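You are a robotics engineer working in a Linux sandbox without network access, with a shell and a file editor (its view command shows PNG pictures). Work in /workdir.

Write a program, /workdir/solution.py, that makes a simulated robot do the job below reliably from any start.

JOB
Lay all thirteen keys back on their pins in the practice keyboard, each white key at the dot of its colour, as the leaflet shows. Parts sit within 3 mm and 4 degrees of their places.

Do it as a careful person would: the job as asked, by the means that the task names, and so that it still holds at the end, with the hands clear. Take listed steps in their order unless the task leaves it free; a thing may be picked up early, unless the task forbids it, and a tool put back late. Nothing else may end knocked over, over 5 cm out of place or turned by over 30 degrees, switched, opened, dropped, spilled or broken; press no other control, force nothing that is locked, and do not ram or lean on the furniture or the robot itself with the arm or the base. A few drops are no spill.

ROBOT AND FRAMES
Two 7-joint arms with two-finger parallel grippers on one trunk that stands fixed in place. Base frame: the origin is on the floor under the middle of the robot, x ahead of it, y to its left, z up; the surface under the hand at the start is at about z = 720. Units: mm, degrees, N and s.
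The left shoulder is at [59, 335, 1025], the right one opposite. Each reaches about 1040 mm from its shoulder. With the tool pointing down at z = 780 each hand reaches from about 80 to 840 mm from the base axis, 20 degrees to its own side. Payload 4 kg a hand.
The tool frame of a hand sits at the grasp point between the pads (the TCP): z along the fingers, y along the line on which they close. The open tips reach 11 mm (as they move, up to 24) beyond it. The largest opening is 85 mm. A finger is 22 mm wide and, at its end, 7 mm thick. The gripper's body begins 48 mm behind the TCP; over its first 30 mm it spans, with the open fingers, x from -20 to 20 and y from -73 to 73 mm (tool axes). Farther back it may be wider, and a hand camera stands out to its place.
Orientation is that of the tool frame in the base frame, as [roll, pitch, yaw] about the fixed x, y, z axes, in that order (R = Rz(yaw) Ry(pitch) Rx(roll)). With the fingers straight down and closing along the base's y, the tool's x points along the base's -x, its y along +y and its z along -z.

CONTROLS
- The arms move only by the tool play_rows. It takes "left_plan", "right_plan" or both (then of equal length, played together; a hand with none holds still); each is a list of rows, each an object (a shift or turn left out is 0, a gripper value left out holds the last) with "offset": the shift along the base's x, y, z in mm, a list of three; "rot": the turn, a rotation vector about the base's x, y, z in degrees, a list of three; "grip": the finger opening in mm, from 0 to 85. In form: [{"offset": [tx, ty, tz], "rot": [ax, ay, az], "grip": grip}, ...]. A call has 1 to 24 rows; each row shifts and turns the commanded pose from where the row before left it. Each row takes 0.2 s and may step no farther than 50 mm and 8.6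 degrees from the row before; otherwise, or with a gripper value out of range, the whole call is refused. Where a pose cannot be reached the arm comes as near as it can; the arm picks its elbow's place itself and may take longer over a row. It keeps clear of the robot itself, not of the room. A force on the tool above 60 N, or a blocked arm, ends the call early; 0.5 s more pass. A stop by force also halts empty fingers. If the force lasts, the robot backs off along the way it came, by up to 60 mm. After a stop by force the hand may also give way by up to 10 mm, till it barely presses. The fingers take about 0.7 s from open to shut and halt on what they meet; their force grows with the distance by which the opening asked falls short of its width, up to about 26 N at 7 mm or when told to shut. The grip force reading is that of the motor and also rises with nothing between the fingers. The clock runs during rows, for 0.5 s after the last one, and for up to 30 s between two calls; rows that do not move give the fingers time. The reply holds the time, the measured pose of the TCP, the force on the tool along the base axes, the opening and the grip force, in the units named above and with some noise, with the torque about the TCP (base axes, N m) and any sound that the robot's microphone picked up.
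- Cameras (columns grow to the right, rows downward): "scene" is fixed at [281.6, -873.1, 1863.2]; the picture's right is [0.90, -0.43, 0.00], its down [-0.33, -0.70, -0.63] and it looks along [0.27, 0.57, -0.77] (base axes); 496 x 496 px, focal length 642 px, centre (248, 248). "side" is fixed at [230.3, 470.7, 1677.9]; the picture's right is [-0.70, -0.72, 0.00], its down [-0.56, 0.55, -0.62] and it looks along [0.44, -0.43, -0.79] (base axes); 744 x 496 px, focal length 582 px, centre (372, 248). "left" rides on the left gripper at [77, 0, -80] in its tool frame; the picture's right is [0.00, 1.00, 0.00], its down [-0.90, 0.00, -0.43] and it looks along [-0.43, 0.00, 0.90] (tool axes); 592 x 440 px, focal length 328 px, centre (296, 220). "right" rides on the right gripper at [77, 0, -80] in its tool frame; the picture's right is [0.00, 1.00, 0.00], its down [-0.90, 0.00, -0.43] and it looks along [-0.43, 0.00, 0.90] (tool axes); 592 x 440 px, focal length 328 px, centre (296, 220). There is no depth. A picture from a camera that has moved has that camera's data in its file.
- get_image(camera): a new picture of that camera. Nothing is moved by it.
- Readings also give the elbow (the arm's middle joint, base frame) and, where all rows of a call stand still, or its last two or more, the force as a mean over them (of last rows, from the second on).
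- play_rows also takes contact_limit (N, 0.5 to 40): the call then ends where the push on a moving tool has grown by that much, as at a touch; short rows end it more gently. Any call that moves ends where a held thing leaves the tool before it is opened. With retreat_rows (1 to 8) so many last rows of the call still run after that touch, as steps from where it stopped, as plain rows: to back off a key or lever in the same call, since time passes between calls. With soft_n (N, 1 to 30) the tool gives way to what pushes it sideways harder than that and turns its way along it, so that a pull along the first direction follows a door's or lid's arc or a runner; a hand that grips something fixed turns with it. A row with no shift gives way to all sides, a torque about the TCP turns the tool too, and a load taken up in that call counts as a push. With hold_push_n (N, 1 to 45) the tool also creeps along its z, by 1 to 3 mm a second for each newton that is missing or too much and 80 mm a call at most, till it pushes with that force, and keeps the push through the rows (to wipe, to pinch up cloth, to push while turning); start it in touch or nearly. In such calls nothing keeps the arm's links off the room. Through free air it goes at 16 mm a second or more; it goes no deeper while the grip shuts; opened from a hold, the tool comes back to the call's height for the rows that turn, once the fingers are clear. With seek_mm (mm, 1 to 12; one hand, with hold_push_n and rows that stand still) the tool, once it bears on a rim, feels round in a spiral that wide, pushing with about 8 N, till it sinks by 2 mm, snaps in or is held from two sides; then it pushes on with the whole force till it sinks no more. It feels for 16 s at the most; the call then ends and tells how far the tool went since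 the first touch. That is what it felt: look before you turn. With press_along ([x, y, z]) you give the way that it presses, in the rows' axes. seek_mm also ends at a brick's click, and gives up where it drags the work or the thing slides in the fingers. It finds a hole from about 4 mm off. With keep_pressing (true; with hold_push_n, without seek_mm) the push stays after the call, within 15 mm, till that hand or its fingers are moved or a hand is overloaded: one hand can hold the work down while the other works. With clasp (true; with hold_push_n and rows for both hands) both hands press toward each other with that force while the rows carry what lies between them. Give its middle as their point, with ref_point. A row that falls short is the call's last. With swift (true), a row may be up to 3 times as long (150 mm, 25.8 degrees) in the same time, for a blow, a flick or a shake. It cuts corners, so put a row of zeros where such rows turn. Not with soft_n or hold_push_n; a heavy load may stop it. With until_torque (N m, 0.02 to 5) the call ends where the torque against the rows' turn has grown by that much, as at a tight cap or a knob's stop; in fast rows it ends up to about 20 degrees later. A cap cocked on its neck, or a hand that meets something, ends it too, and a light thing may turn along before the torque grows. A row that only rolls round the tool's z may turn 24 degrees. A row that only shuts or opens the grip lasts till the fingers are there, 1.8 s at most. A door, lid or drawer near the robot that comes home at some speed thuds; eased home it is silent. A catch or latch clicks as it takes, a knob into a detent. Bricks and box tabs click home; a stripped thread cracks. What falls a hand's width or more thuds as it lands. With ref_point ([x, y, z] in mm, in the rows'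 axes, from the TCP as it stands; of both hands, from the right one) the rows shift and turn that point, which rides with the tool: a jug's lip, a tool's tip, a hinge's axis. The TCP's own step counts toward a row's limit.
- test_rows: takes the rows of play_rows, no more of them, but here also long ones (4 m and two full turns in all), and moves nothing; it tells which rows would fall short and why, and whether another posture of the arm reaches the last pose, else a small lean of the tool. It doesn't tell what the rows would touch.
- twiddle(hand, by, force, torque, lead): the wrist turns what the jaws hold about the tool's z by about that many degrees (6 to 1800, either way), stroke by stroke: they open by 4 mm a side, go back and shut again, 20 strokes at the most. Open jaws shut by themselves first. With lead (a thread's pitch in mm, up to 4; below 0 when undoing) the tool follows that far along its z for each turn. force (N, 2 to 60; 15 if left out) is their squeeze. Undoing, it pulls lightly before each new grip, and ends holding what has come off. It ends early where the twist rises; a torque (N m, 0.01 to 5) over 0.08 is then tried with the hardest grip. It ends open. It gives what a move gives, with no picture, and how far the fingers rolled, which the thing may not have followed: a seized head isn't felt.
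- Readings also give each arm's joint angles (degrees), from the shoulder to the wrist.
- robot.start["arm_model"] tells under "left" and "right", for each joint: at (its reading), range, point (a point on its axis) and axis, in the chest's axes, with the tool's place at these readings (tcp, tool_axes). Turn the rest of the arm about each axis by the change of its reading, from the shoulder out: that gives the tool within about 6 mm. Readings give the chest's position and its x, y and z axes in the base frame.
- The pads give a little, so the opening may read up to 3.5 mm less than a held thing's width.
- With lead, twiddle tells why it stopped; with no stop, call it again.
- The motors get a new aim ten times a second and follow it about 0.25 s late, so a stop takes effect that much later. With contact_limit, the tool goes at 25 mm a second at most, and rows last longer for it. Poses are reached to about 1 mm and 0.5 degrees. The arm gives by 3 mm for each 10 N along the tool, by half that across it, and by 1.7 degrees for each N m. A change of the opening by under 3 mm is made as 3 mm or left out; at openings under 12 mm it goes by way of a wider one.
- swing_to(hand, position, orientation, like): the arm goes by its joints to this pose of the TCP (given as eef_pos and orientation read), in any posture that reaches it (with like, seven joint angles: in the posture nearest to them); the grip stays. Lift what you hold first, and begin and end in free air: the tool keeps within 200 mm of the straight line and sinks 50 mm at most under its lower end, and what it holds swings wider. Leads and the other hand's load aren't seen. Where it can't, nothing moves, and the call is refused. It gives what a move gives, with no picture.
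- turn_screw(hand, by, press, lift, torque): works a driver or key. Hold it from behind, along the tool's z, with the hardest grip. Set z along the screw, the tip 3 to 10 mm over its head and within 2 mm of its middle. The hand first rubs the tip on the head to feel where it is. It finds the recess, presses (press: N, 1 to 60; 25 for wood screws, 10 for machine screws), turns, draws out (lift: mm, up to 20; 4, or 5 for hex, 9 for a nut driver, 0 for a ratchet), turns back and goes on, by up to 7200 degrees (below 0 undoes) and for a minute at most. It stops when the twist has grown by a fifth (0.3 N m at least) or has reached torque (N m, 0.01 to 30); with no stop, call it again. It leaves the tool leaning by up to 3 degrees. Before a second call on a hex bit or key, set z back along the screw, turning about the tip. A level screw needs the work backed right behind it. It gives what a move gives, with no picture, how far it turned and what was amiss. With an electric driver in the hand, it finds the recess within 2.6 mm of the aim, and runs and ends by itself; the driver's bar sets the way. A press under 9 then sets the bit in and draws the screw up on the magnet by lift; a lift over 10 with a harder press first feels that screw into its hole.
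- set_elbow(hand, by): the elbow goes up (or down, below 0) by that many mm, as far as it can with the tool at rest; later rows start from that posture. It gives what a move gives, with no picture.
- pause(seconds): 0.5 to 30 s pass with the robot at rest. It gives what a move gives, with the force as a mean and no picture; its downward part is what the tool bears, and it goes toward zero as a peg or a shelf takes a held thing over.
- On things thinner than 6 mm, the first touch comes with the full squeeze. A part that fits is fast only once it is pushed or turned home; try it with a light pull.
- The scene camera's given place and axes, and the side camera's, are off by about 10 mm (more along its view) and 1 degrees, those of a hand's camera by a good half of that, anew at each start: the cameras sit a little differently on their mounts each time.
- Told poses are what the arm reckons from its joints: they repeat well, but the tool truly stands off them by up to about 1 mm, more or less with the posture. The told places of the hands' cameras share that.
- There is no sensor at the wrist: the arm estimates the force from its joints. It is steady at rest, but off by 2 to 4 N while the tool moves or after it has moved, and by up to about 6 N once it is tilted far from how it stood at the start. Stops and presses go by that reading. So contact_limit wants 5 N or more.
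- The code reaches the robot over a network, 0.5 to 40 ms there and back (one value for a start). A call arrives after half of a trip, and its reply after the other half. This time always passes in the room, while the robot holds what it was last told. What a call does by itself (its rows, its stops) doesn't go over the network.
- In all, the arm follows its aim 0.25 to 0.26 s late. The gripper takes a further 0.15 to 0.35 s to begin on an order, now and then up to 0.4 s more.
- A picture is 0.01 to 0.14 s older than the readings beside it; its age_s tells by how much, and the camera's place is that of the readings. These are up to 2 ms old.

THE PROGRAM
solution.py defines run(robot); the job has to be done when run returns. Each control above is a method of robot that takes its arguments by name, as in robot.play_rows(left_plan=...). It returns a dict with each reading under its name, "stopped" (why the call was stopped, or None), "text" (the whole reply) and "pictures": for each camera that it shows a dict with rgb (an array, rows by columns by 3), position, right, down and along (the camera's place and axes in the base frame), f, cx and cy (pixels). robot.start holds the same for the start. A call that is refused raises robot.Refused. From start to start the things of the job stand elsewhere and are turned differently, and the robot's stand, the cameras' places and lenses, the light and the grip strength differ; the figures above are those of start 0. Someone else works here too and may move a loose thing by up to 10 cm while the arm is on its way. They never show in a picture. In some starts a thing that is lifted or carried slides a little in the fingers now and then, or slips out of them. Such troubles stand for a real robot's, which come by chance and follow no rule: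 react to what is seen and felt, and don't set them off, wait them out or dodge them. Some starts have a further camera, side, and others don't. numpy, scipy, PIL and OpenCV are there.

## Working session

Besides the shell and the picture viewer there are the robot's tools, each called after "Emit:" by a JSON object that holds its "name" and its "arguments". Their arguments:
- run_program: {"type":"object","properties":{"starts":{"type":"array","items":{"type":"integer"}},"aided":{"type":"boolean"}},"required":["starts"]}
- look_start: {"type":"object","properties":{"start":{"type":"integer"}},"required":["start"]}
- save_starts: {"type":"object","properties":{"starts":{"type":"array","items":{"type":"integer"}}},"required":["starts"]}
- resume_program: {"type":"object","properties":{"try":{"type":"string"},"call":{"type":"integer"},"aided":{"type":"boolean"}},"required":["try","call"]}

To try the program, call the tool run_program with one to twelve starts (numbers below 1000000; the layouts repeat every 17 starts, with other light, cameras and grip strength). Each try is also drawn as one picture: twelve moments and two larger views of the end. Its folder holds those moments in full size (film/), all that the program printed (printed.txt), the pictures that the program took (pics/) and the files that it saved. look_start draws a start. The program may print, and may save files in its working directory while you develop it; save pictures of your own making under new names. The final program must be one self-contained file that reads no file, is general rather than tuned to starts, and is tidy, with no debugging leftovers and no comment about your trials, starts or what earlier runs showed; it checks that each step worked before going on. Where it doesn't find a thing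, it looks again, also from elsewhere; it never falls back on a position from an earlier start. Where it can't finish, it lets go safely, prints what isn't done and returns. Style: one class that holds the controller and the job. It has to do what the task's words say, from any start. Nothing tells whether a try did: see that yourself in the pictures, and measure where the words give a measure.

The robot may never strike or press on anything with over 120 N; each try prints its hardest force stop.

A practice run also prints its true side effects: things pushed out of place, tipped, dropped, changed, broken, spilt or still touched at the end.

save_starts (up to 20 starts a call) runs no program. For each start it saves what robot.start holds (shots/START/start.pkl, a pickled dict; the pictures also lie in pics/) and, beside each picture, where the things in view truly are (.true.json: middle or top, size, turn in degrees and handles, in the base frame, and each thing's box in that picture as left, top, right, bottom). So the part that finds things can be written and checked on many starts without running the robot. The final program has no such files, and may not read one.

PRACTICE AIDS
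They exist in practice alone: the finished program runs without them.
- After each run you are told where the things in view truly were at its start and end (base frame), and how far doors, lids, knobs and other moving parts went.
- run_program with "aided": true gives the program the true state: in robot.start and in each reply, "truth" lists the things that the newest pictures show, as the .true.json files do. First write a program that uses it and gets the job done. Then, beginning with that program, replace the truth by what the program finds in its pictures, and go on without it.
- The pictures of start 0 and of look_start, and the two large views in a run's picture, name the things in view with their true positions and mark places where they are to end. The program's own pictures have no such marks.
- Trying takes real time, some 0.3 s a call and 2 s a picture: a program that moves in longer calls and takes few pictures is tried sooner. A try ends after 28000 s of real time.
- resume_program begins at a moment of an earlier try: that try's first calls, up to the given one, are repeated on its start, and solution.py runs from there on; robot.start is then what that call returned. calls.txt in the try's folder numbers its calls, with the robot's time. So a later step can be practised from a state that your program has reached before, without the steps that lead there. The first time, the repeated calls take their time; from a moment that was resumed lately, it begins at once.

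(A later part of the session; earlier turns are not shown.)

```bash
cd /workdir && cat src/b_vision.py
```

```text
# ---------------------------------------------------------------- pictures

def camera_pose(picture):
    u, _, v = np.linalg.svd(np.array([picture[axis] for axis in ("right", "down", "along")]).T)
    matrix = np.eye(4)
    matrix[:3, :3], matrix[:3, 3] = u @ v, picture["position"]
    return matrix


def make_view(picture, camera, cover=()):
    """A picture with its camera's pose, its colour gradients, and the things that cover parts of it."""
    rgb = np.asarray(picture["rgb"], np.float32)
    smooth = cv2.GaussianBlur(rgb, (0, 0), 0.8)
    gain = 150 / (cv2.GaussianBlur(rgb.mean(2), (0, 0), 4) + 40)[..., None]
    return Record(rgb=smooth, camera=camera, cover=list(cover), f=picture["f"],
                  centre=np.array([picture["cx"], picture["cy"]]) - 0.5,
                  du=np.gradient(smooth, axis=1) * gain, dv=np.gradient(smooth, axis=0) * gain)


def project(view, points, where=np.eye(4)):
    """The pixels of points that are given in the axes of one pose, or of each of many."""
    local = carried(inverse(view.camera) @ where, points)
    return local[..., :2] / np.maximum(local[..., 2:], 1.0) * view.f + view.centre


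def to_level(view, points, z):
    """Where the lines of sight through the points meet the level z."""
    eye = view.camera[:3, 3]
    return eye + (points - eye) * (z - eye[2]) / (points[..., 2:] - eye[2])


def read(image, pixels):
    """The image's values at the pixels, an array of any shape with (column, row) last."""
    if not pixels.size:
        return np.zeros((*pixels.shape[:-1], 3))
    grid = np.asarray(pixels, np.float32).reshape(-1, pixels.shape[-2], 2)
    return cv2.remap(image, grid, None, cv2.INTER_LINEAR).reshape(*pixels.shape[:-1], -1)


def in_sight(view, points, things=()):
    """Which points lie in the picture and behind none of the things."""
    pixels = project(view, points)
    clear = np.all((pixels > 4) & (pixels < np.array(view.rgb.shape[1::-1]) - 5), axis=-1)
    for other in (*view.cover, *things):
        into = inverse(other.pose)
        eye, ends = carried(into, view.camera[:3, 3]), carried(into, points[clear])
        rays = ends - eye + 1e-6
        cuts = (other.shape.boxes[None] - eye) / rays[:, None, None]
        enter, leave = cuts.min(2).max(2), cuts.max(2).min(2)
        short = 1 - 1 / np.linalg.norm(rays, axis=1, keepdims=True)
        clear[clear] = ~np.any((enter < leave) & (enter < short) & (leave > 0), axis=1)
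    return clear


def edges_in_sight(view, item, others=()):
    """The item's edge samples that the view should show."""
    shape = item.shape
    eye = carried(inverse(item.pose), view.camera[:3, 3])
    backed = np.sum((eye - shape.points) * shape.inward, axis=1) < -3
    outside = carried(item.pose, shape.points - 0.7 * shape.inward + (0, 0, 0.3))
    return some_edges(shape, in_sight(view, outside, (item, *others)) & ~(shape.outline & backed))


def edge_pixels(view, edges, where):
    """The samples' pixels, and their inward normals in the picture."""
    pixels = project(view, edges.points, where)
    along = project(view, edges.points + np.cross(edges.inward, (0, 0, 1)), where) - pixels
    return pixels, unit(along[..., ::-1] * (1, -1))


def edge_strength(view, edges, pixels, normals):
    """The expected colour step at pixels[..., sample], in grey levels per pixel."""
    across, down = (np.einsum("...ij,ij->...i", read(slope, pixels), edges.contrast) for slope in (view.du, view.dv))
    return across * normals[..., 0] + down * normals[..., 1]


def agreement(view, edges, poses):
    """For each pose, from about 0 where the picture has no such edges to 1 where it has them all."""
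    sums = [np.clip(edge_strength(view, edges, *edge_pixels(view, edges, part)) / 6, -1, 1).sum(1)
            for part in np.array_split(poses, len(poses) // 500 + 1)]
    return np.concatenate(sums) / max(len(edges.points), 1)


def best_of(views, item, poses, others=()):
    """The item at that one of the poses, all near its own, at which its edges agree best with the views."""
    scores = sum(agreement(view, edges_in_sight(view, item, others), poses) for view in views)
    return thing(item.shape, poses[scores.argmax()])


def level_poses(where, shift, turn, gap=1.0):
    return nudged(where, lattice(span(shift, gap), span(shift, gap), [0], [0], [0], span(turn, gap / 2)))


def match_edges(view, item, reach, others=()):
    """Seeks each edge sample across its edge, within reach pixels."""
    edges = edges_in_sight(view, item, others)
    pixels, edges.normals = edge_pixels(view, edges, item.pose)
    offsets = span(reach, 0.5)
    strength = edge_strength(view, edges, pixels + offsets[:, None, None] * edges.normals, edges.normals).T
    peak = np.argmax(strength * np.exp(-0.5 * (offsets / reach) ** 2), axis=1).clip(2, len(offsets) - 3)
    before, top, after = (strength[np.arange(len(peak)), peak + k] for k in (-2, 0, 2))
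    crest = (top > 1.5) & (top >= before) & (top >= after)
    offset = offsets[peak] + 0.5 * (after - before) / np.maximum(2 * top - before - after, 1e-6)
    edges.found = pixels + np.where(crest, offset, 0)[:, None] * edges.normals
    edges.weight = np.sqrt(np.clip(top / 10, 0, 1)) * crest
    return edges


def misses(sights, where):
    """How far, in pixels, the edges of a thing at one pose or many lie off those found in each view."""
    return np.concatenate([np.sum((project(view, edges.points, where) - edges.found) * edges.normals, axis=-1)
                           for view, edges in sights], axis=-1)


def fit(views, item, spread, others=()):
    """Fits the item's pose to the views. The spread tells how far each of its six steps may be off.

    The result has the worst view's score, and the count and share of the samples in sight.
    """
    step, stiffness = np.zeros(6), np.diag(np.asarray(spread, float) ** -2)
    for reach, softness in ((4, 1.5), (3, 1.0), (2.5, 0.6), (2.5, 0.5)):
        now = thing(item.shape, nudged(item.pose, step))
        sights = [(view, match_edges(view, now, reach, others)) for view in views]
        weight = np.concatenate([edges.weight for _, edges in sights])
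        rates = (misses(sights, nudged(item.pose, step + 0.01 * np.eye(6))) - misses(sights, now.pose)) / 0.01
        for _ in range(3):
            miss = misses(sights, nudged(item.pose, step))
            weighted = rates * (weight / 0.7) ** 2 / (1 + (miss / softness) ** 2)
            step -= np.linalg.solve(weighted @ rates.T + stiffness, weighted @ miss + stiffness @ step)
    result = thing(item.shape, nudged(item.pose, step))
    sights = [(view, edges_in_sight(view, result, others)) for view in views]
    result.count = np.mean([len(edges.points) for _, edges in sights])
    result.share = result.count / len(item.shape.points)
    result.score = min((agreement(view, edges, result.pose[None])[0] for view, edges in sights
                        if len(edges.points) >= 15), default=0.0)
    return result


ON_TABLE = (8, 8, 0.01, 0.01, 0.01, 4)


def plan_view(view, z, centre, half, gap):
    """The picture laid on the level z round a point: its colours, where they are valid, and the points."""
    xs, ys = centre[0] + span(half, gap), centre[1] + span(half, gap)
    points = lattice(xs, ys, [z]).reshape(len(xs), len(ys), 3)
    coarse = in_sight(view, points[::4, ::4].reshape(-1, 3)).reshape(points[::4, ::4].shape[:2])
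    valid = ndimage.binary_erosion(coarse).repeat(4, 0).repeat(4, 1)[:len(xs), :len(ys)]
    return read(view.rgb, project(view, points)), valid, points


def colour_at(view, item, points):
    """The middle colour at those of the item's points that are in sight, if most of them are."""
    points = carried(item.pose, points)
    clear = in_sight(view, points)
    return np.median(read(view.rgb, project(view, points[clear])), axis=0) + 1 if clear.mean() > 0.5 else None


def hue(colour):
    return bearing((2 * colour[0] - colour[1] - colour[2], 3 ** 0.5 * (colour[1] - colour[2])))


def finish_matches(view, key):
    """Whether the key's front is as black, or as white, as it should be beside its wooden lever."""
    wood, finish = colour_at(view, key, key.shape.wood), colour_at(view, key, key.shape.finish)
    if wood is None or finish is None or wood[2] > 0.93 * wood[1] or wood[1] < 0.7 * wood[0]:
        return False
    if key.shape.kind == BLACK:
        return finish.mean() < 0.5 * wood.mean()
    return finish[2] / finish[0] > 1.12 * wood[2] / wood[0] and finish.mean() > 0.85 * wood.mean()


def dot_error(view, key):
    """By how many degrees the hue of a white key's dot differs from its kind's; endless if unseen."""
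    if key.shape.kind == BLACK or key.shape.quarter:
        return 0.0
    disc = lattice(span(6, 1.5), span(6, 1.5), [0])
    dot = carried(key.pose, disc[np.linalg.norm(disc, axis=1) < 6.5] + (-119, key.shape.head_y, IVORY_TOP))
    dot = dot[in_sight(view, dot)]
    ivory = colour_at(view, key, lattice([-104, -99], key.shape.head_y + span(6, 3), [IVORY_TOP]))
    if len(dot) < 30 or ivory is None:
        return np.inf
    colour = read(view.rgb, project(view, dot)).mean(0) / ivory
    return abs(wrapped(hue(colour) - hue(DOT_COLOURS[WHITES.index(key.shape.kind)])))


def dark_spots(view, z):
    """Small dark spots, such as the keys' slots and lead weights, as points on the level z."""
    eye, along = view.camera[:3, 3], view.camera[:3, 2]
    rgb, valid, points = plan_view(view, z, to_level(view, eye + along, z), min(eye[2] - z + 60, 420), 1.0)
    light = np.log(rgb.mean(2) + 15)
    pit = cv2.GaussianBlur(cv2.morphologyEx(light, cv2.MORPH_BLACKHAT, np.ones((11, 11))), (0, 0), 2.0)
    peaks = (pit == ndimage.maximum_filter(pit, 9)) & (pit > 0.2) & valid
    return points[peaks][np.argsort(-pit[peaks])[:250]]


def find_upright_keys(view, others=()):
    """The keys that stand on the table with both slots, and a white key's dot, in the view."""
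    spots = dark_spots(view, TABLE + 23)
    buttons, guides = to_level(view, spots, TABLE + BUTTON_TOP), to_level(view, spots, TABLE + LEVER_TOP)
    lines = (guides[None] - buttons[:, None])[..., :2]
    found = []
    for kinds in ([BLACK], WHITES):
        shape = KEYS[kinds[0]]
        for i, j in np.argwhere(np.abs(np.linalg.norm(lines, axis=2) - shape.guide) < 4):
            where = pose(*buttons[i, :2], TABLE, bearing(lines[i, j]))
            if not finish_matches(view, thing(shape, where)):
                continue
            for kind in kinds:
                error = dot_error(view, thing(KEYS[kind], where))
                if error < 28:
                    key = fit([view], thing(KEYS[kind], where), ON_TABLE, others)
                    key.merit = key.score + key.share / 5 - error / 150
                    if key.score > 0.75 and key.share > 0.4:
                        found.append(key)
    return distinct(found)


def at_depths(view, key, rises, steps):
    """Poses of the key that keep its mark on one line of sight, each with the steps about the mark."""
    mark = carried(key.pose, key.shape.mark)
    poses = []
    for rise in rises:
        pivot = key.pose.copy()
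        pivot[:3, 3] = to_level(view, mark, mark[2] + rise)
        poses.append(nudged(pivot, steps) @ pose(*-key.shape.mark))
    return np.concatenate(poses)


def find_fallen_keys(view, kinds, known):
    """Rough poses of keys of these kinds in any posture, sought round dark spots that no known key explains."""
    spots = dark_spots(view, TABLE + 20)
    for key in known:
        marks = to_level(view, carried(key.pose, [key.shape.mark, (0, 0, BUTTON_TOP)]), TABLE + 20)
        spots = spots[spatial.distance.cdist(spots, marks).min(1) > 5]
    turns = nudged(np.eye(4), lattice([0], [0], [0], [0], [0], np.arange(-180, 180, 2)))
    steps = lattice(span(1.5, 1.5), span(1.5, 1.5), [0], [0], span(8, 4), span(2, 0.5))
    found = []
    for kind, quarter in product(kinds, range(4)):
        shape = SHAPES[kind, quarter]
        edges, rough = some_edges(shape, slice(None, None, 3)), []
        for spot in spots[:120]:
            poses = pose(*spot) @ turns @ pose(*-shape.mark)
            scores = agreement(view, edges, poses)
            rough.append((scores.max(), thing(shape, poses[scores.argmax()])))
        for _, key in sorted(rough, key=lambda pair: -pair[0])[:3]:
            key = best_of([view], key, at_depths(view, key, range(-8, 57, 8), steps))
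            key = fit([view], key, (4, 4, 6, 5, 4, 3))
            key.merit = key.score
            if key.score > 0.55 and key.share > 0.4 and finish_matches(view, key):
                found.append(key)
    return sorted(found, key=lambda key: -key.merit)


def locate_fallen_key(views, rough, kinds):
    """The full pose of a key seen from several places, and which of the kinds and postures fits it best."""
    steps = lattice(span(6, 3), [0], [0], span(30, 15), span(16, 2), span(1, 1))
    rough = fit(views, best_of(views, rough, at_depths(views[0], rough, span(28, 2), steps)), (4, 4, 4, 10, 3, 3))
    centre = rough.pose @ pose(z=rough.shape.height / 2)
    keys = []
    for kind, turn in product(kinds, (0, -1, 1)):
        shape = SHAPES[kind, (rough.shape.quarter + turn) % 4]
        where = centre @ pose(roll=-90 * turn) @ pose(z=-shape.height / 2)
        if where[2, 2] > 0.55:
            key = fit(views, thing(shape, where), (3, 3, 3, 8, 2, 2))
            key.merit = key.score - min(60, *(dot_error(view, key) for view in views)) / 150
            keys.append(key)
    return max(keys, key=lambda key: key.merit, default=rough)


def coincide(key, other):
    return np.sum(spatial.distance.cdist(spine(key), spine(other)).min(1) < 8) >= 8


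def distinct(keys):
    """The best of those sightings that cannot be of different keys."""
    kept = []
    for key in sorted(keys, key=lambda key: -key.merit):
        named = key.shape.kind != BLACK and key.shape.quarter == 0
        if not any(coincide(key, other) or (named and key.shape is other.shape) for other in kept):
            kept.append(key)
    return kept


def find_frame(view, around, half, gap, seated=()):
    """A rough pose of the frame from its felts, its brown wood and its keys' tops, and how well they match."""
    rgb, valid, points = plan_view(view, TABLE + 22, around, half + 200, gap)
    red, green, blue = np.moveaxis(np.log(rgb + 12), -1, 0)
    maps = [np.clip((np.minimum(green - red, green - blue + 0.2) + 0.1) / 0.25, 0, 1),
            np.clip((red - green - 0.35) / 0.4, 0, 1),
            np.clip((red - green - 0.2) / 0.2, 0, 1),
            np.clip((blue - red + 0.4) / 0.2, 0, 1)]
    maps = [(values * valid).astype(np.float32) for values in maps]
    steps = span(200, gap)
    offsets = lattice(steps, steps, [0]).reshape(len(steps), len(steps), 3)
    free = PIN_Y[max(seated)] - 9 if seated else 96
    best = (-1, None)
    for yaw in np.arange(0, 360, 0.75 * gap):
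        x, y, _ = np.moveaxis(carried(pose(yaw=-yaw), offsets), -1, 0)
        bare = (y > -96) & (y < free)
        lawn, rails = (x > -107) & (x < -44), ((x > 19) & (x < 54)) | ((x > 109) & (x < 135))
        wood = (np.abs(x) < 144) & (np.abs(y) < 110) & ((np.abs(y) > 96) | (x < -117) | (bare & ~lawn))
        tops = (y > free) & (y < 96) & (x > -114) & (x < 14)
        near = (np.abs(x) < 160) & (np.abs(y) < 126)
        masks = [2.0 * (bare & lawn), 2.0 * (bare & rails), 1.0 * wood, 1.0 * tops]
        against = [0.5 * (near & ~lawn), 0.5 * (near & ~rails), 1.0 * (near & ~wood),
                   len(seated) / 20 * (near & ~tops & ~lawn)]
        scores = sum(cv2.filter2D(values, -1, mask - other, borderType=cv2.BORDER_CONSTANT)
                     for values, mask, other in zip(maps, masks, against)) / np.sum(masks)
        peak = np.unravel_index(scores.argmax(), scores.shape)
        if scores[peak] > best[0]:
            best = (scores[peak], pose(*points[peak][:2], TABLE, yaw))
    return best
```

```bash
cd /workdir && sed -n 1,470p src/c_job.py
```

```text
# ---------------------------------------------------------------- grasps

def hand_pose(tip, heading, lean):
    """The tool with its fingertips at tip, its camera towards heading, its fingers leaning that way."""
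    return pose(*tip, heading, -lean, 180) @ pose(z=-FINGER_TIP)


@cache
def finger_skin(opening):
    """Points on the outside of both fingers and their links, in the tool's axes."""
    inner, across = opening / 2, np.linspace(-FINGER_HALF, FINGER_HALF, 9)
    sides, back = [-FINGER_HALF, FINGER_HALF], FINGER_TIP - np.arange(3, 42, 3)
    one = np.vstack([lattice(across, inner + np.array([0, 4, 8]), [FINGER_TIP]),
                     lattice(sides, inner + np.array([0, 4, 8]), back),
                     lattice(across, inner + np.array([11, 15]), [FINGER_TIP - 5]),
                     lattice(sides, inner + np.array([11, 15]), back[1:]),
                     lattice(sides, inner + np.array([19, 23]), back[6:]),
                     lattice([-18, 0, 18], np.arange(inner, 72, 5), [FINGER_TIP - 52])])
    return np.vstack([one, one * (1, -1, 1)])


@cache
def hand_skin(opening):
    """The same for the whole hand, with its camera and the wrist."""
    ring = np.exp(2j * np.pi * np.arange(24) / 24)
    rings = [np.c_[radius * ring.real, radius * ring.imag, np.full(24, -back)]
             for back in range(96, 330, 9) for radius in [38 if back < 255 else 57]]
    return np.vstack([finger_skin(opening), lattice([-20, 20], span(60, 6), range(-96, -20, 6)), *rings,
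                      lattice(range(65, 91, 5), span(24, 6), [-80]), lattice([72], span(48, 8), [-135])])


def relief(things, floor=TABLE):
    """A map of how high the things stand over the floor, a millimetre to the cell, widened for safety."""
    points = np.vstack([carried(item.pose, item.shape.tops) for item in things])
    corner = np.floor(points[:, :2].min(0)) - 5
    cells = np.round(points[:, :2] - corner).astype(int)
    heights = np.full(cells.max(0) + 6, floor, np.float32)
    np.maximum.at(heights, tuple(cells.T), points[:, 2].astype(np.float32))
    margin = np.sum(lattice(span(2, 1), span(2, 1)) ** 2, axis=1).reshape(5, 5) <= 4
    return Record(corner=corner, heights=cv2.dilate(heights, margin.astype(np.uint8)))


def lift_to_clear(points, ground):
    """How far each set of points must rise to stand above a relief (below 0: its room)."""
    cells = np.round(points[..., :2] - ground.corner).astype(int).clip(0, np.array(ground.heights.shape) - 1)
    return np.max(ground.heights[cells[..., 0], cells[..., 1]] - points[..., 2], axis=-1)


@cache
def side_grasps(kind, quarter):
    """The ways to hold a key by its sides. Those that keep a slot in the camera's sight serve to lay it."""
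    shape, grasps = SHAPES[kind, quarter], []
    for (x0, y0, z0), (x1, y1, z1) in shape.grips:
        places = np.arange(x0 + (3 if x0 == shape.front else 15), x1 - (2 if x1 == shape.tail else 13), 4)
        for x, lean, way, depth in product(places, range(0, 46, 5), (1, -1), (min(15, z1 - z0 - 2.5), 8)):
            if not shape.front < x + 45 * way < shape.tail + 15:
                continue
            tip = (x, (y0 + y1) / 2, z1 - depth + FINGER_HALF * np.sin(np.radians(lean)))
            cost = 0.08 * abs(x - 15) + 0.1 * abs(lean - 15) + 1.6 * (15 - depth) + 2 * (way < 0)
            sighted = -62 < x < shape.guide - 18 and any(12 < way * (slot - x) < 70 + lean for slot in (0, shape.guide))
            grasps.append((hand_pose(tip, 90 - 90 * way, lean), y1 - y0, cost + 3 * (not sighted), sighted))
    return Record(**dict(zip(("tools", "widths", "costs", "sighted"), map(np.array, zip(*grasps)))))


def rolling_grasps(shape):
    """The ways to roll a fallen key: grasp, width held, roll about its length, sidestep on the way in, cost.

    A key on its side is held by the two ends of its button, so that both fingers stay above it when
    it stands again. A key on its back is tipped onto its side first.
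    """
    if shape.quarter == 2:
        return [(hand_pose((x, 0, shape.height - 7), heading, 0), shape.width, roll, 0, 0.1 * x)
                for x, heading, roll in product((24, 44), (0, 180), (-42, 42))]
    side, ways = shape.quarter - 2, []
    for slant, roll, cost in ((15, 78, 0), (10, 72, 2), (15, 72, 3), (20, 72, 6), (48, 78, 6), (55, 82, 4)):
        angle = np.radians(slant)
        z = shape.height / 2 - 5 + FINGER_HALF * np.sin(angle)
        y = shape.width / 2 + min(FINGER_HALF * np.cos(angle), (shape.height - z) / np.tan(angle))
        heading, lean = (90 * side, -slant) if slant < 45 else (-90 * side, slant)
        ways.append((hand_pose((0, side * y, z), heading, lean), 18, side * roll, 4 * side, cost))
    return ways


def pressing_poses(shape):
    """Poses of the shut hand with its fingertips on top of a key's lever, and their costs."""
    ways = lattice([-26, 26, 42], span(8, 4), range(0, 46, 15), [0, 180])
    tools = [hand_pose((x, y, shape.height + FINGER_HALF * np.sin(np.radians(lean))), heading, lean)
             for x, y, lean, heading in ways]
    return np.array(tools), np.abs(ways) @ (0.1, 1, 0.2, 0)


def rolled(key, angle):
    """The key's pose after a roll about the middle of its lever."""
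    return key.pose @ pose(z=key.shape.height / 2, roll=angle) @ pose(z=-key.shape.height / 2)


# ---------------------------------------------------------------- the job

class KeyboardJob:
    """Moves the arms, keeps track of the frame and the keys, and lays the keys one by one."""

    CARRY = PIN_TOP + 22             # a carried key's underside above the table
    HOVER = PIN_TOP + 8              # the same, right over its pins
    FULL_REACH = 724                 # from the shoulder to the wrist
    TOUCH = 8                        # N

    def __init__(self, robot):
        self.robot = robot
        self.reading = robot.start
        self.arms = {hand: self.read_arm(hand) for hand in HANDS}
        self.frame = None            # the frame's pose
        self.row = None              # axes along the row in which the frame and the keys lie
        self.border = None           # lines round the part of the table that they first took up
        self.seated = ()             # places whose keys sit on their pins
        self.loose = []              # the other keys, as last seen
        self.origin = None           # where the key in hand was taken from
        self.trail = None            # where the key that was last handled should be
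        self.lost = 0                # how many keys a whole survey did not find
        self.failures = 0            # since the last key was seated
        self.chance = np.random.default_rng(0)
        self.drops = {}

    # ------------------------------------------------------------ the arms

    def read_arm(self, hand):
        start = self.robot.start
        model = start["arm_model"][hand]
        joints = np.array(model["point"])
        shoulder = np.array([*joints[0, :2], joints[1, 2]])
        tool = self.measured(hand)
        return Record(shoulder=shoulder @ np.array(start["chest axes"]) + start["chest position"],
                      upper=np.linalg.norm(joints[3] - joints[1]), fore=np.linalg.norm(joints[5] - joints[3]),
                      wrist=np.linalg.norm(model["tcp"] - joints[5]), sense=np.sign(model["axis"][0][2]),
                      mount=inverse(tool) @ camera_pose(start["pictures"][hand]), mount_error=None,
                      aim=tool, parked=False, held=None)

    def measured(self, hand):
        roll, pitch, yaw = self.reading[f"{hand}_orientation"]
        return pose(*self.reading[f"{hand}_eef_pos"], yaw, pitch, roll)

    def opening(self, hand):
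        return self.reading[f"{hand}_gripper_width"]

    def wrist_offset(self, hand, tools):
        """From the shoulder to the wrist, for one pose of the tool or many."""
        arm = self.arms[hand]
        return tools[..., :3, 3] - arm.wrist * tools[..., :3, 2] - arm.shoulder

    def twist(self, hand, tools):
        """How far the hand's camera side is turned away from the arm's own direction."""
        return wrapped(bearing(tools[..., :2, 0].T) - bearing(self.wrist_offset(hand, tools).T))

    def strain(self, hand, tools):
        """A cost for poses near the end of the arm's reach or of its wrist's turn; endless beyond."""
        reach = np.linalg.norm(self.wrist_offset(hand, tools), axis=-1)
        twist = np.abs(self.twist(hand, tools))
        cost = 0.15 * np.maximum(reach - 690, 0) + 0.05 * np.maximum(340 - reach, 0) + 0.1 * np.maximum(twist - 140, 0)
        return np.where((reach < self.FULL_REACH) & (reach > 290) & (twist < 176), cost, np.inf)

    def posture(self, hand, tool):
        """The joint angles that reach the pose with the elbow up."""
        arm, offset = self.arms[hand], self.wrist_offset(hand, tool)
        reach = min(np.linalg.norm(offset), self.FULL_REACH)
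        inner = np.arccos((arm.upper ** 2 + reach ** 2 - arm.fore ** 2) / (2 * arm.upper * reach))
        bend = np.degrees(np.arccos((reach ** 2 - arm.upper ** 2 - arm.fore ** 2) / (2 * arm.upper * arm.fore)))
        swing, lift = bearing(offset), np.degrees(np.arccos(unit(offset)[2]) - inner)
        rest = (inverse(pose(yaw=swing, pitch=lift + bend)) @ tool @ pose(yaw=180))[:3, :3]
        roll, flex, spin = Rotation.from_matrix(rest).as_euler("ZYZ", degrees=True)
        if abs(roll) > 90:
            roll, flex, spin = wrapped(roll + 180), -flex, wrapped(spin + 180)
        return [float(angle) for angle in
                (arm.sense * swing, lift, 0, bend, -arm.sense * roll, flex, -arm.sense * spin)]

    def path(self, hand, start, goal, pace):
        """Poses one row apart. The wrist goes straight and turns the way that its joint allows."""
        arm = self.arms[hand]
        wrists = self.wrist_offset(hand, np.array([start, goal]))
        turn = (self.twist(hand, goal) - self.twist(hand, start) + wrapped(bearing(wrists[1]) - bearing(wrists[0])))
        tilt = step_between(start, pose(yaw=-turn) @ goal) * (0, 0, 0, 1, 1, 1)
        angle = abs(turn) + np.linalg.norm(tilt)
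        if np.linalg.norm(step_between(start, goal)[3:]) < 10:
            turn, tilt = 0, step_between(start, goal) * (0, 0, 0, 1, 1, 1)
            angle = np.linalg.norm(tilt)
        lever = arm.wrist * np.radians(np.linalg.norm(tilt) + abs(turn) * np.linalg.norm(start[:2, 2]))
        length = np.linalg.norm(goal[:3, 3] - start[:3, 3]) + (lever if angle > 10 else 0)
        count = int(max(length / pace, angle / 7)) + 1
        poses = []
        for share in np.arange(1, count + 1) / count:
            tool = pose(yaw=share * turn) @ nudged(start, share * tilt)
            tool[:3, 3] = arm.shoulder + wrists[0] + share * (wrists[1] - wrists[0]) + arm.wrist * tool[:3, 2]
            poses.append(at_height(tool, start[2, 3] + share * (goal[2, 3] - start[2, 3])))
        return poses

    @staticmethod
    def rows(poses):
        return [{"offset": (after[:3, 3] - before[:3, 3]).tolist(),
                 "rot": Rotation.from_matrix(after[:3, :3] @ before[:3, :3].T).as_rotvec(degrees=True).tolist()}
                for before, after in zip(poses, poses[1:])]

    def move(self, hand, *goals, pace=40, grip=None, feel=False):
        """Goes through the goals, and tells whether it got to the last. With feel, a touch stops it."""
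        arm = self.arms[hand]
        arm.parked = False
        poses = [arm.aim]
        for goal in goals:
            poses += self.path(hand, poses[-1], goal, 5 if feel else pace)
        poses += poses[-1:] * 2
        rows = self.rows(poses)
        if grip is not None:
            rows[0]["grip"] = float(grip)
        limit = {"contact_limit": self.TOUCH} if feel else {}
        for first in range(0, len(rows), 24):
            self.reading = self.robot.play_rows(**{f"{hand}_plan": rows[first:first + 24]}, **limit)
            arm.aim = poses[min(first + 24, len(rows))]
            miss = step_between(arm.aim, self.measured(hand))
            if self.reading["stopped"] or np.linalg.norm(miss[:3]) > 6 or np.linalg.norm(miss[3:]) > 3:
                arm.aim = self.measured(hand)
                return False
            arm.aim = nudged(arm.aim, 0.25 * miss)
        return True

    def stroke(self, hand, goal):
        """Goes to the goal while pressing lightly down on what the fingertips touch."""
        arm = self.arms[hand]
        rows = self.rows([arm.aim, *self.path(hand, arm.aim, goal, 4)])
        self.reading = self.robot.play_rows(**{f"{hand}_plan": [{}] * 4 + rows[:20]},
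                                            hold_push_n=self.TOUCH, press_along=[0, 0, -1])
        arm.aim = self.measured(hand)
        return not self.reading["stopped"]

    def grip(self, hand, opening):
        self.reading = self.robot.play_rows(**{f"{hand}_plan": [{"grip": float(opening)}, {}, {}]})

    def swing(self, hand, tool):
        """Takes the arm to the pose by its joints, with the elbow up."""
        angles = Rotation.from_matrix(tool[:3, :3]).as_euler("xyz", degrees=True)
        try:
            self.reading = self.robot.swing_to(hand=hand, position=tool[:3, 3].tolist(),
                                               orientation=angles.tolist(), like=self.posture(hand, tool))
        except self.robot.Refused:
            return False
        self.arms[hand].aim = self.measured(hand)
        return not self.reading["stopped"]

    def nearer(self, hand, tool, reach=695):
        """The pose, drawn back towards the shoulder as far as the arm needs."""
        offset, tool = self.wrist_offset(hand, tool), tool.copy()
        room = np.sqrt(max(reach ** 2 - offset[2] ** 2, 1))
        tool[:2, 3] -= unit(offset[:2]) * max(np.linalg.norm(offset[:2]) - room, 0)
        return tool

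    def cramped(self, hand):
        """Whether the elbow or the wrist has wandered far from the posture for this pose."""
        angles = self.reading[f"{hand}_joint angles"]
        return abs(angles[2]) > 55 or abs(angles[4]) > 120

    def travel(self, hand, goal, grip=None):
        """Takes the empty hand up, over everything on the table, and down to the goal."""
        self.park(HANDS[1 - HANDS.index(hand)])
        arm = self.arms[hand]
        safe = TABLE + PIN_TOP + 70
        for _ in range(2):
            rise, sink = (at_height(tool, max(tool[2, 3], safe)) for tool in (arm.aim, goal))
            if self.move(hand, self.nearer(hand, rise, self.FULL_REACH), sink, goal, grip=grip) and not self.cramped(hand):
                return True
            self.move(hand, self.nearer(hand, at_height(arm.aim, max(arm.aim[2, 3], safe + 60)), 650))
            self.swing(hand, self.nearer(hand, at_height(goal, max(goal[2, 3], safe + 60)), 650))
        return self.move(hand, goal, grip=grip)

    def park(self, hand):
        """Takes a hand out of the way, to its own side."""
        arm = self.arms[hand]
        if arm.parked:
            return
        side = np.sign(arm.shoulder[1])
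        home = hand_pose((400, 440 * side, TABLE + 260), 15 * side, 10)
        up = self.nearer(hand, at_height(arm.aim, max(arm.aim[2, 3], TABLE + 200)), self.FULL_REACH)
        if abs(self.twist(hand, arm.aim)) > 90 or not self.move(hand, up, home) or self.cramped(hand):
            self.move(hand, up)
            self.swing(hand, home)
        arm.parked = True

    # ------------------------------------------------------------ looking

    def look(self, hand):
        arm = self.arms[hand]
        picture = self.robot.get_image(camera=hand)["pictures"][hand]
        told = camera_pose(picture)
        tool = told @ inverse(arm.mount)
        known = arm.mount_error is not None
        view = make_view(picture, nudged(told, arm.mount_error) if known else told,
                         [thing(gripper_shape(self.opening(hand), 1.5 if known else 8), tool)])
        view.told, view.tool = told, tool
        return view

    def view_of(self, hand, point, height, lean=25, turn=0):
        """Looks at a point of the table with open jaws from that height, leaning as near to lean as the arm can."""
        arm = self.arms[hand]
        heading = bearing(point[:2] - arm.shoulder[:2]) + turn
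        for slant in sorted(range(0, 46, 5), key=lambda slant: abs(slant - lean)) + [40]:
            tool = hand_pose((0, 0, 0), heading, slant)
            camera = tool @ arm.mount
            tool[:3, 3] += (*point[:2], TABLE) + camera[:3, 2] * height / camera[2, 2] - camera[:3, 3]
            if 320 < np.linalg.norm(self.wrist_offset(hand, tool)) < 695:
                break
        self.travel(hand, self.nearer(hand, tool), grip=85)
        return self.look(hand)

    def hands_for(self, point):
        """The hands that can work at the frame, the nearest to the point first."""
        def distance(hand, to):
            return np.linalg.norm(to[:2] - self.arms[hand].shoulder[:2])

        frame = point if self.frame is None else self.frame[:3, 3]
        nearest = min(HANDS, key=lambda hand: distance(hand, frame))
        able = [hand for hand in HANDS if hand == nearest or distance(hand, frame) < 850]
        return sorted(able, key=lambda hand: distance(hand, point))

    def effort(self, hand, key, *tools):
        """A cost for working at a key with that hand in all these poses, or in each of many sets of them."""
        return sum(self.strain(hand, tool) for tool in tools) + 40 * (hand not in self.hands_for(middle(key)))

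    def keyboard(self):
        return thing(frame_shape(self.seated), self.frame)

    def over_frame(self, point):
        return np.all(np.abs(carried(inverse(self.frame), point)[:2]) < (144, 110))

    def others(self, key):
        return [other for other in self.loose if other is not key]

    def around(self, key):
        return [self.keyboard(), *self.others(key)]

    def frame_in(self, view, guess, shift, spread=ON_TABLE, others=()):
        """The frame's pose in the view, sought within shift of the guess, or None."""
        frame = thing(frame_shape(self.seated), guess)
        frame = best_of([view], frame, level_poses(guess, shift, shift / 3, max(1.0, shift / 8)), others)
        frame = fit([view], frame, spread, others)
        return frame.pose if frame.score > 0.6 and frame.count >= 25 else None

    def locate_frame(self, hand, near):
        """Looks for the frame from above the place given, wherever in the picture it may lie."""
        known = self.arms[hand].mount_error is not None
        for _ in range(2):
            view = self.view_of(hand, near, 380)
            score, rough = find_frame(view, near, 260, 4, self.seated)
            for turn in (0, 180):
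                found = self.frame_in(view, rough @ pose(yaw=turn), 12, ON_TABLE if known else (8, 8, 8, 1, 1, 4))
                if found is not None:
                    self.frame = at_height(levelled(found), TABLE)
                    return True
            if score < 0.15 or np.linalg.norm(rough[:2, 3] - near[:2]) < 40:
                break
            near = rough[:3, 3]
        return False

    def seek_frame(self):
        """Finds the frame where it last was, else from the hints of all cameras, else by a sweep round the robot."""
        if self.frame is not None and self.locate_frame(self.hands_for(self.frame[:3, 3])[0], self.frame[:3, 3]):
            return True
        self.frame, hints = None, []
        for hand in HANDS:
            self.park(hand)
        for name in self.robot.start["pictures"]:
            if name not in HANDS:
                picture = self.robot.get_image(camera=name)["pictures"][name]
                hints.append(find_frame(make_view(picture, camera_pose(picture)), (450, 0), 750, 8, self.seated))
        places = [where[:3, 3] for score, where in sorted(hints, key=lambda hint: -hint[0]) if score > 0.2]
        places += [carried(pose(yaw=angle), (680, 0, 0)) for angle in (0, -25, 25, -50, 50)]
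        return any(self.locate_frame(self.hands_for(place)[0], place)
                   for place in places if 350 < np.linalg.norm(place[:2]) < 950)

    def calibrate(self, hand):
        """Works out how the hand's camera truly sits on its mount, from five views of the frame."""
        shape, first, sights = frame_shape(self.seated), self.frame, []
        values = np.zeros(9)                 # six steps of the camera, then the frame's shift and turn

        def frame_at(values):
            return thing(shape, first @ pose(*values[6:8], 0, values[8]))

        def errors(values):
            for view, _ in sights:
                view.camera = nudged(view.told, values[:6])
            weight = np.concatenate([edges.weight for _, edges in sights])
            return np.r_[values / (6, 6, 6, 0.7, 0.7, 0.7, 20, 20, 5), misses(sights, frame_at(values).pose) * weight]

        for height, lean, turn in ((290, 25, 0), (235, 25, 35), (215, 45, 0), (235, 25, -35), (235, 5, 0)):
            view = self.view_of(hand, first[:3, 3], height, lean, turn)
            view.camera = nudged(view.told, values[:6])
            steps = lattice(span(12, 2), span(12, 2), span(9, 3), [0], [0], span(1.5, 0.75))
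            seen = best_of([view], frame_at(values), nudged(frame_at(values).pose, steps))
            seen = fit([view], seen, (4, 4, 4, 1, 1, 2))
            if seen.score > 0.6:
                sights.append((view, match_edges(view, seen, 2.5)))
                values = optimize.least_squares(errors, values, loss="soft_l1", f_scale=0.5).x
        if len(sights) < 4:
            return False
        for reach in (3, 2.5, 2):
            errors(values)
            sights = [(view, match_edges(view, frame_at(values), reach)) for view, _ in sights]
            values = optimize.least_squares(errors, values, loss="cauchy", f_scale=0.5).x
        errors(values)
        if min(agreement(view, edges, frame_at(values).pose[None])[0] for view, edges in sights) < 0.55:
            return False
        self.arms[hand].mount_error, self.frame = values[:6], frame_at(values).pose
        return True

    def ready(self, hand):
        """Sees to it that the hand's camera is calibrated."""
        for _ in range(3):
            if self.arms[hand].mount_error is not None or self.calibrate(hand):
                return True
            self.locate_frame(hand, self.frame[:3, 3])
        return False

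    def open_places(self):
        return [place for place in range(len(NOTES)) if place not in self.seated]

    def missing(self):
        """The kinds of the keys that are neither seated nor known to lie loose, once for each key."""
        kinds = [KINDS[place] for place in self.open_places()]
        for key in sorted(self.loose, key=lambda key: key.shape.quarter):
            alike = [kind for kind in kinds if (kind == BLACK) == (key.shape.kind == BLACK)]
            if alike:
                kinds.remove(key.shape.kind if key.shape.kind in alike else alike[0])
        return kinds

    def note_keys(self, view):
        """Strikes out the loose keys that are no longer where the view should show them, and enters new ones."""
        for key in self.loose:
            seen = fit([view], key, (1.5, 1.5, 0.5, 0.5, 0.3, 1), self.around(key))
            if seen.share > 0.5 and seen.score < 0.65:
                self.loose = self.others(key)
        done = [KINDS[place] for place in self.seated if KINDS[place] != BLACK]
        for key in find_upright_keys(view, [self.keyboard()]):
            if not self.over_frame(middle(key)) and key.shape.kind not in done:
                self.loose = distinct([*self.loose, key])

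    def note_fallen_keys(self, hand, view):
        """Looks closely, from three sides, at whatever in the view may be a missing key."""
        known = [thing(KEYS[KINDS[place]], self.frame @ seat(place)) for place in self.seated]
        kinds = {kind == BLACK: kind for kind in self.missing()}.values()
        tried = []
        for rough in find_fallen_keys(view, kinds, known + self.loose):
            black = rough.shape.kind == BLACK
            wanted = {kind for kind in self.missing() if (kind == BLACK) == black}
            if not wanted or len(tried) == 3 or any(coincide(rough, other) for other in tried):
                continue
            tried.append(rough)
            outward = unit(middle(rough) - self.arms[hand].shoulder) * (1, 1, 0)
            views = [view] + [self.view_of(hand, middle(rough) + side * rough.pose[:3, 1] - 45 * outward, 290)
                              for side in (70, -70)]
            key = locate_fallen_key(views, rough, sorted(wanted))
            if key.merit > 0.65 and not any(coincide(key, other) for other in known + self.loose):
                self.enter(key)

    def enter(self, key):
        """Enters a key that was found after a fall, as seated if it has fallen onto its pins."""
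        for place in self.open_places():
            if self.is_home(key, place):
                self.seated = tuple(sorted({*self.seated, place}))
                return
        if key.shape.quarter == 0 and lies_flat(key):
            key.pose = at_height(levelled(key.pose), TABLE)
        self.loose.append(key)

    def search_at(self, point, fallen=True):
```

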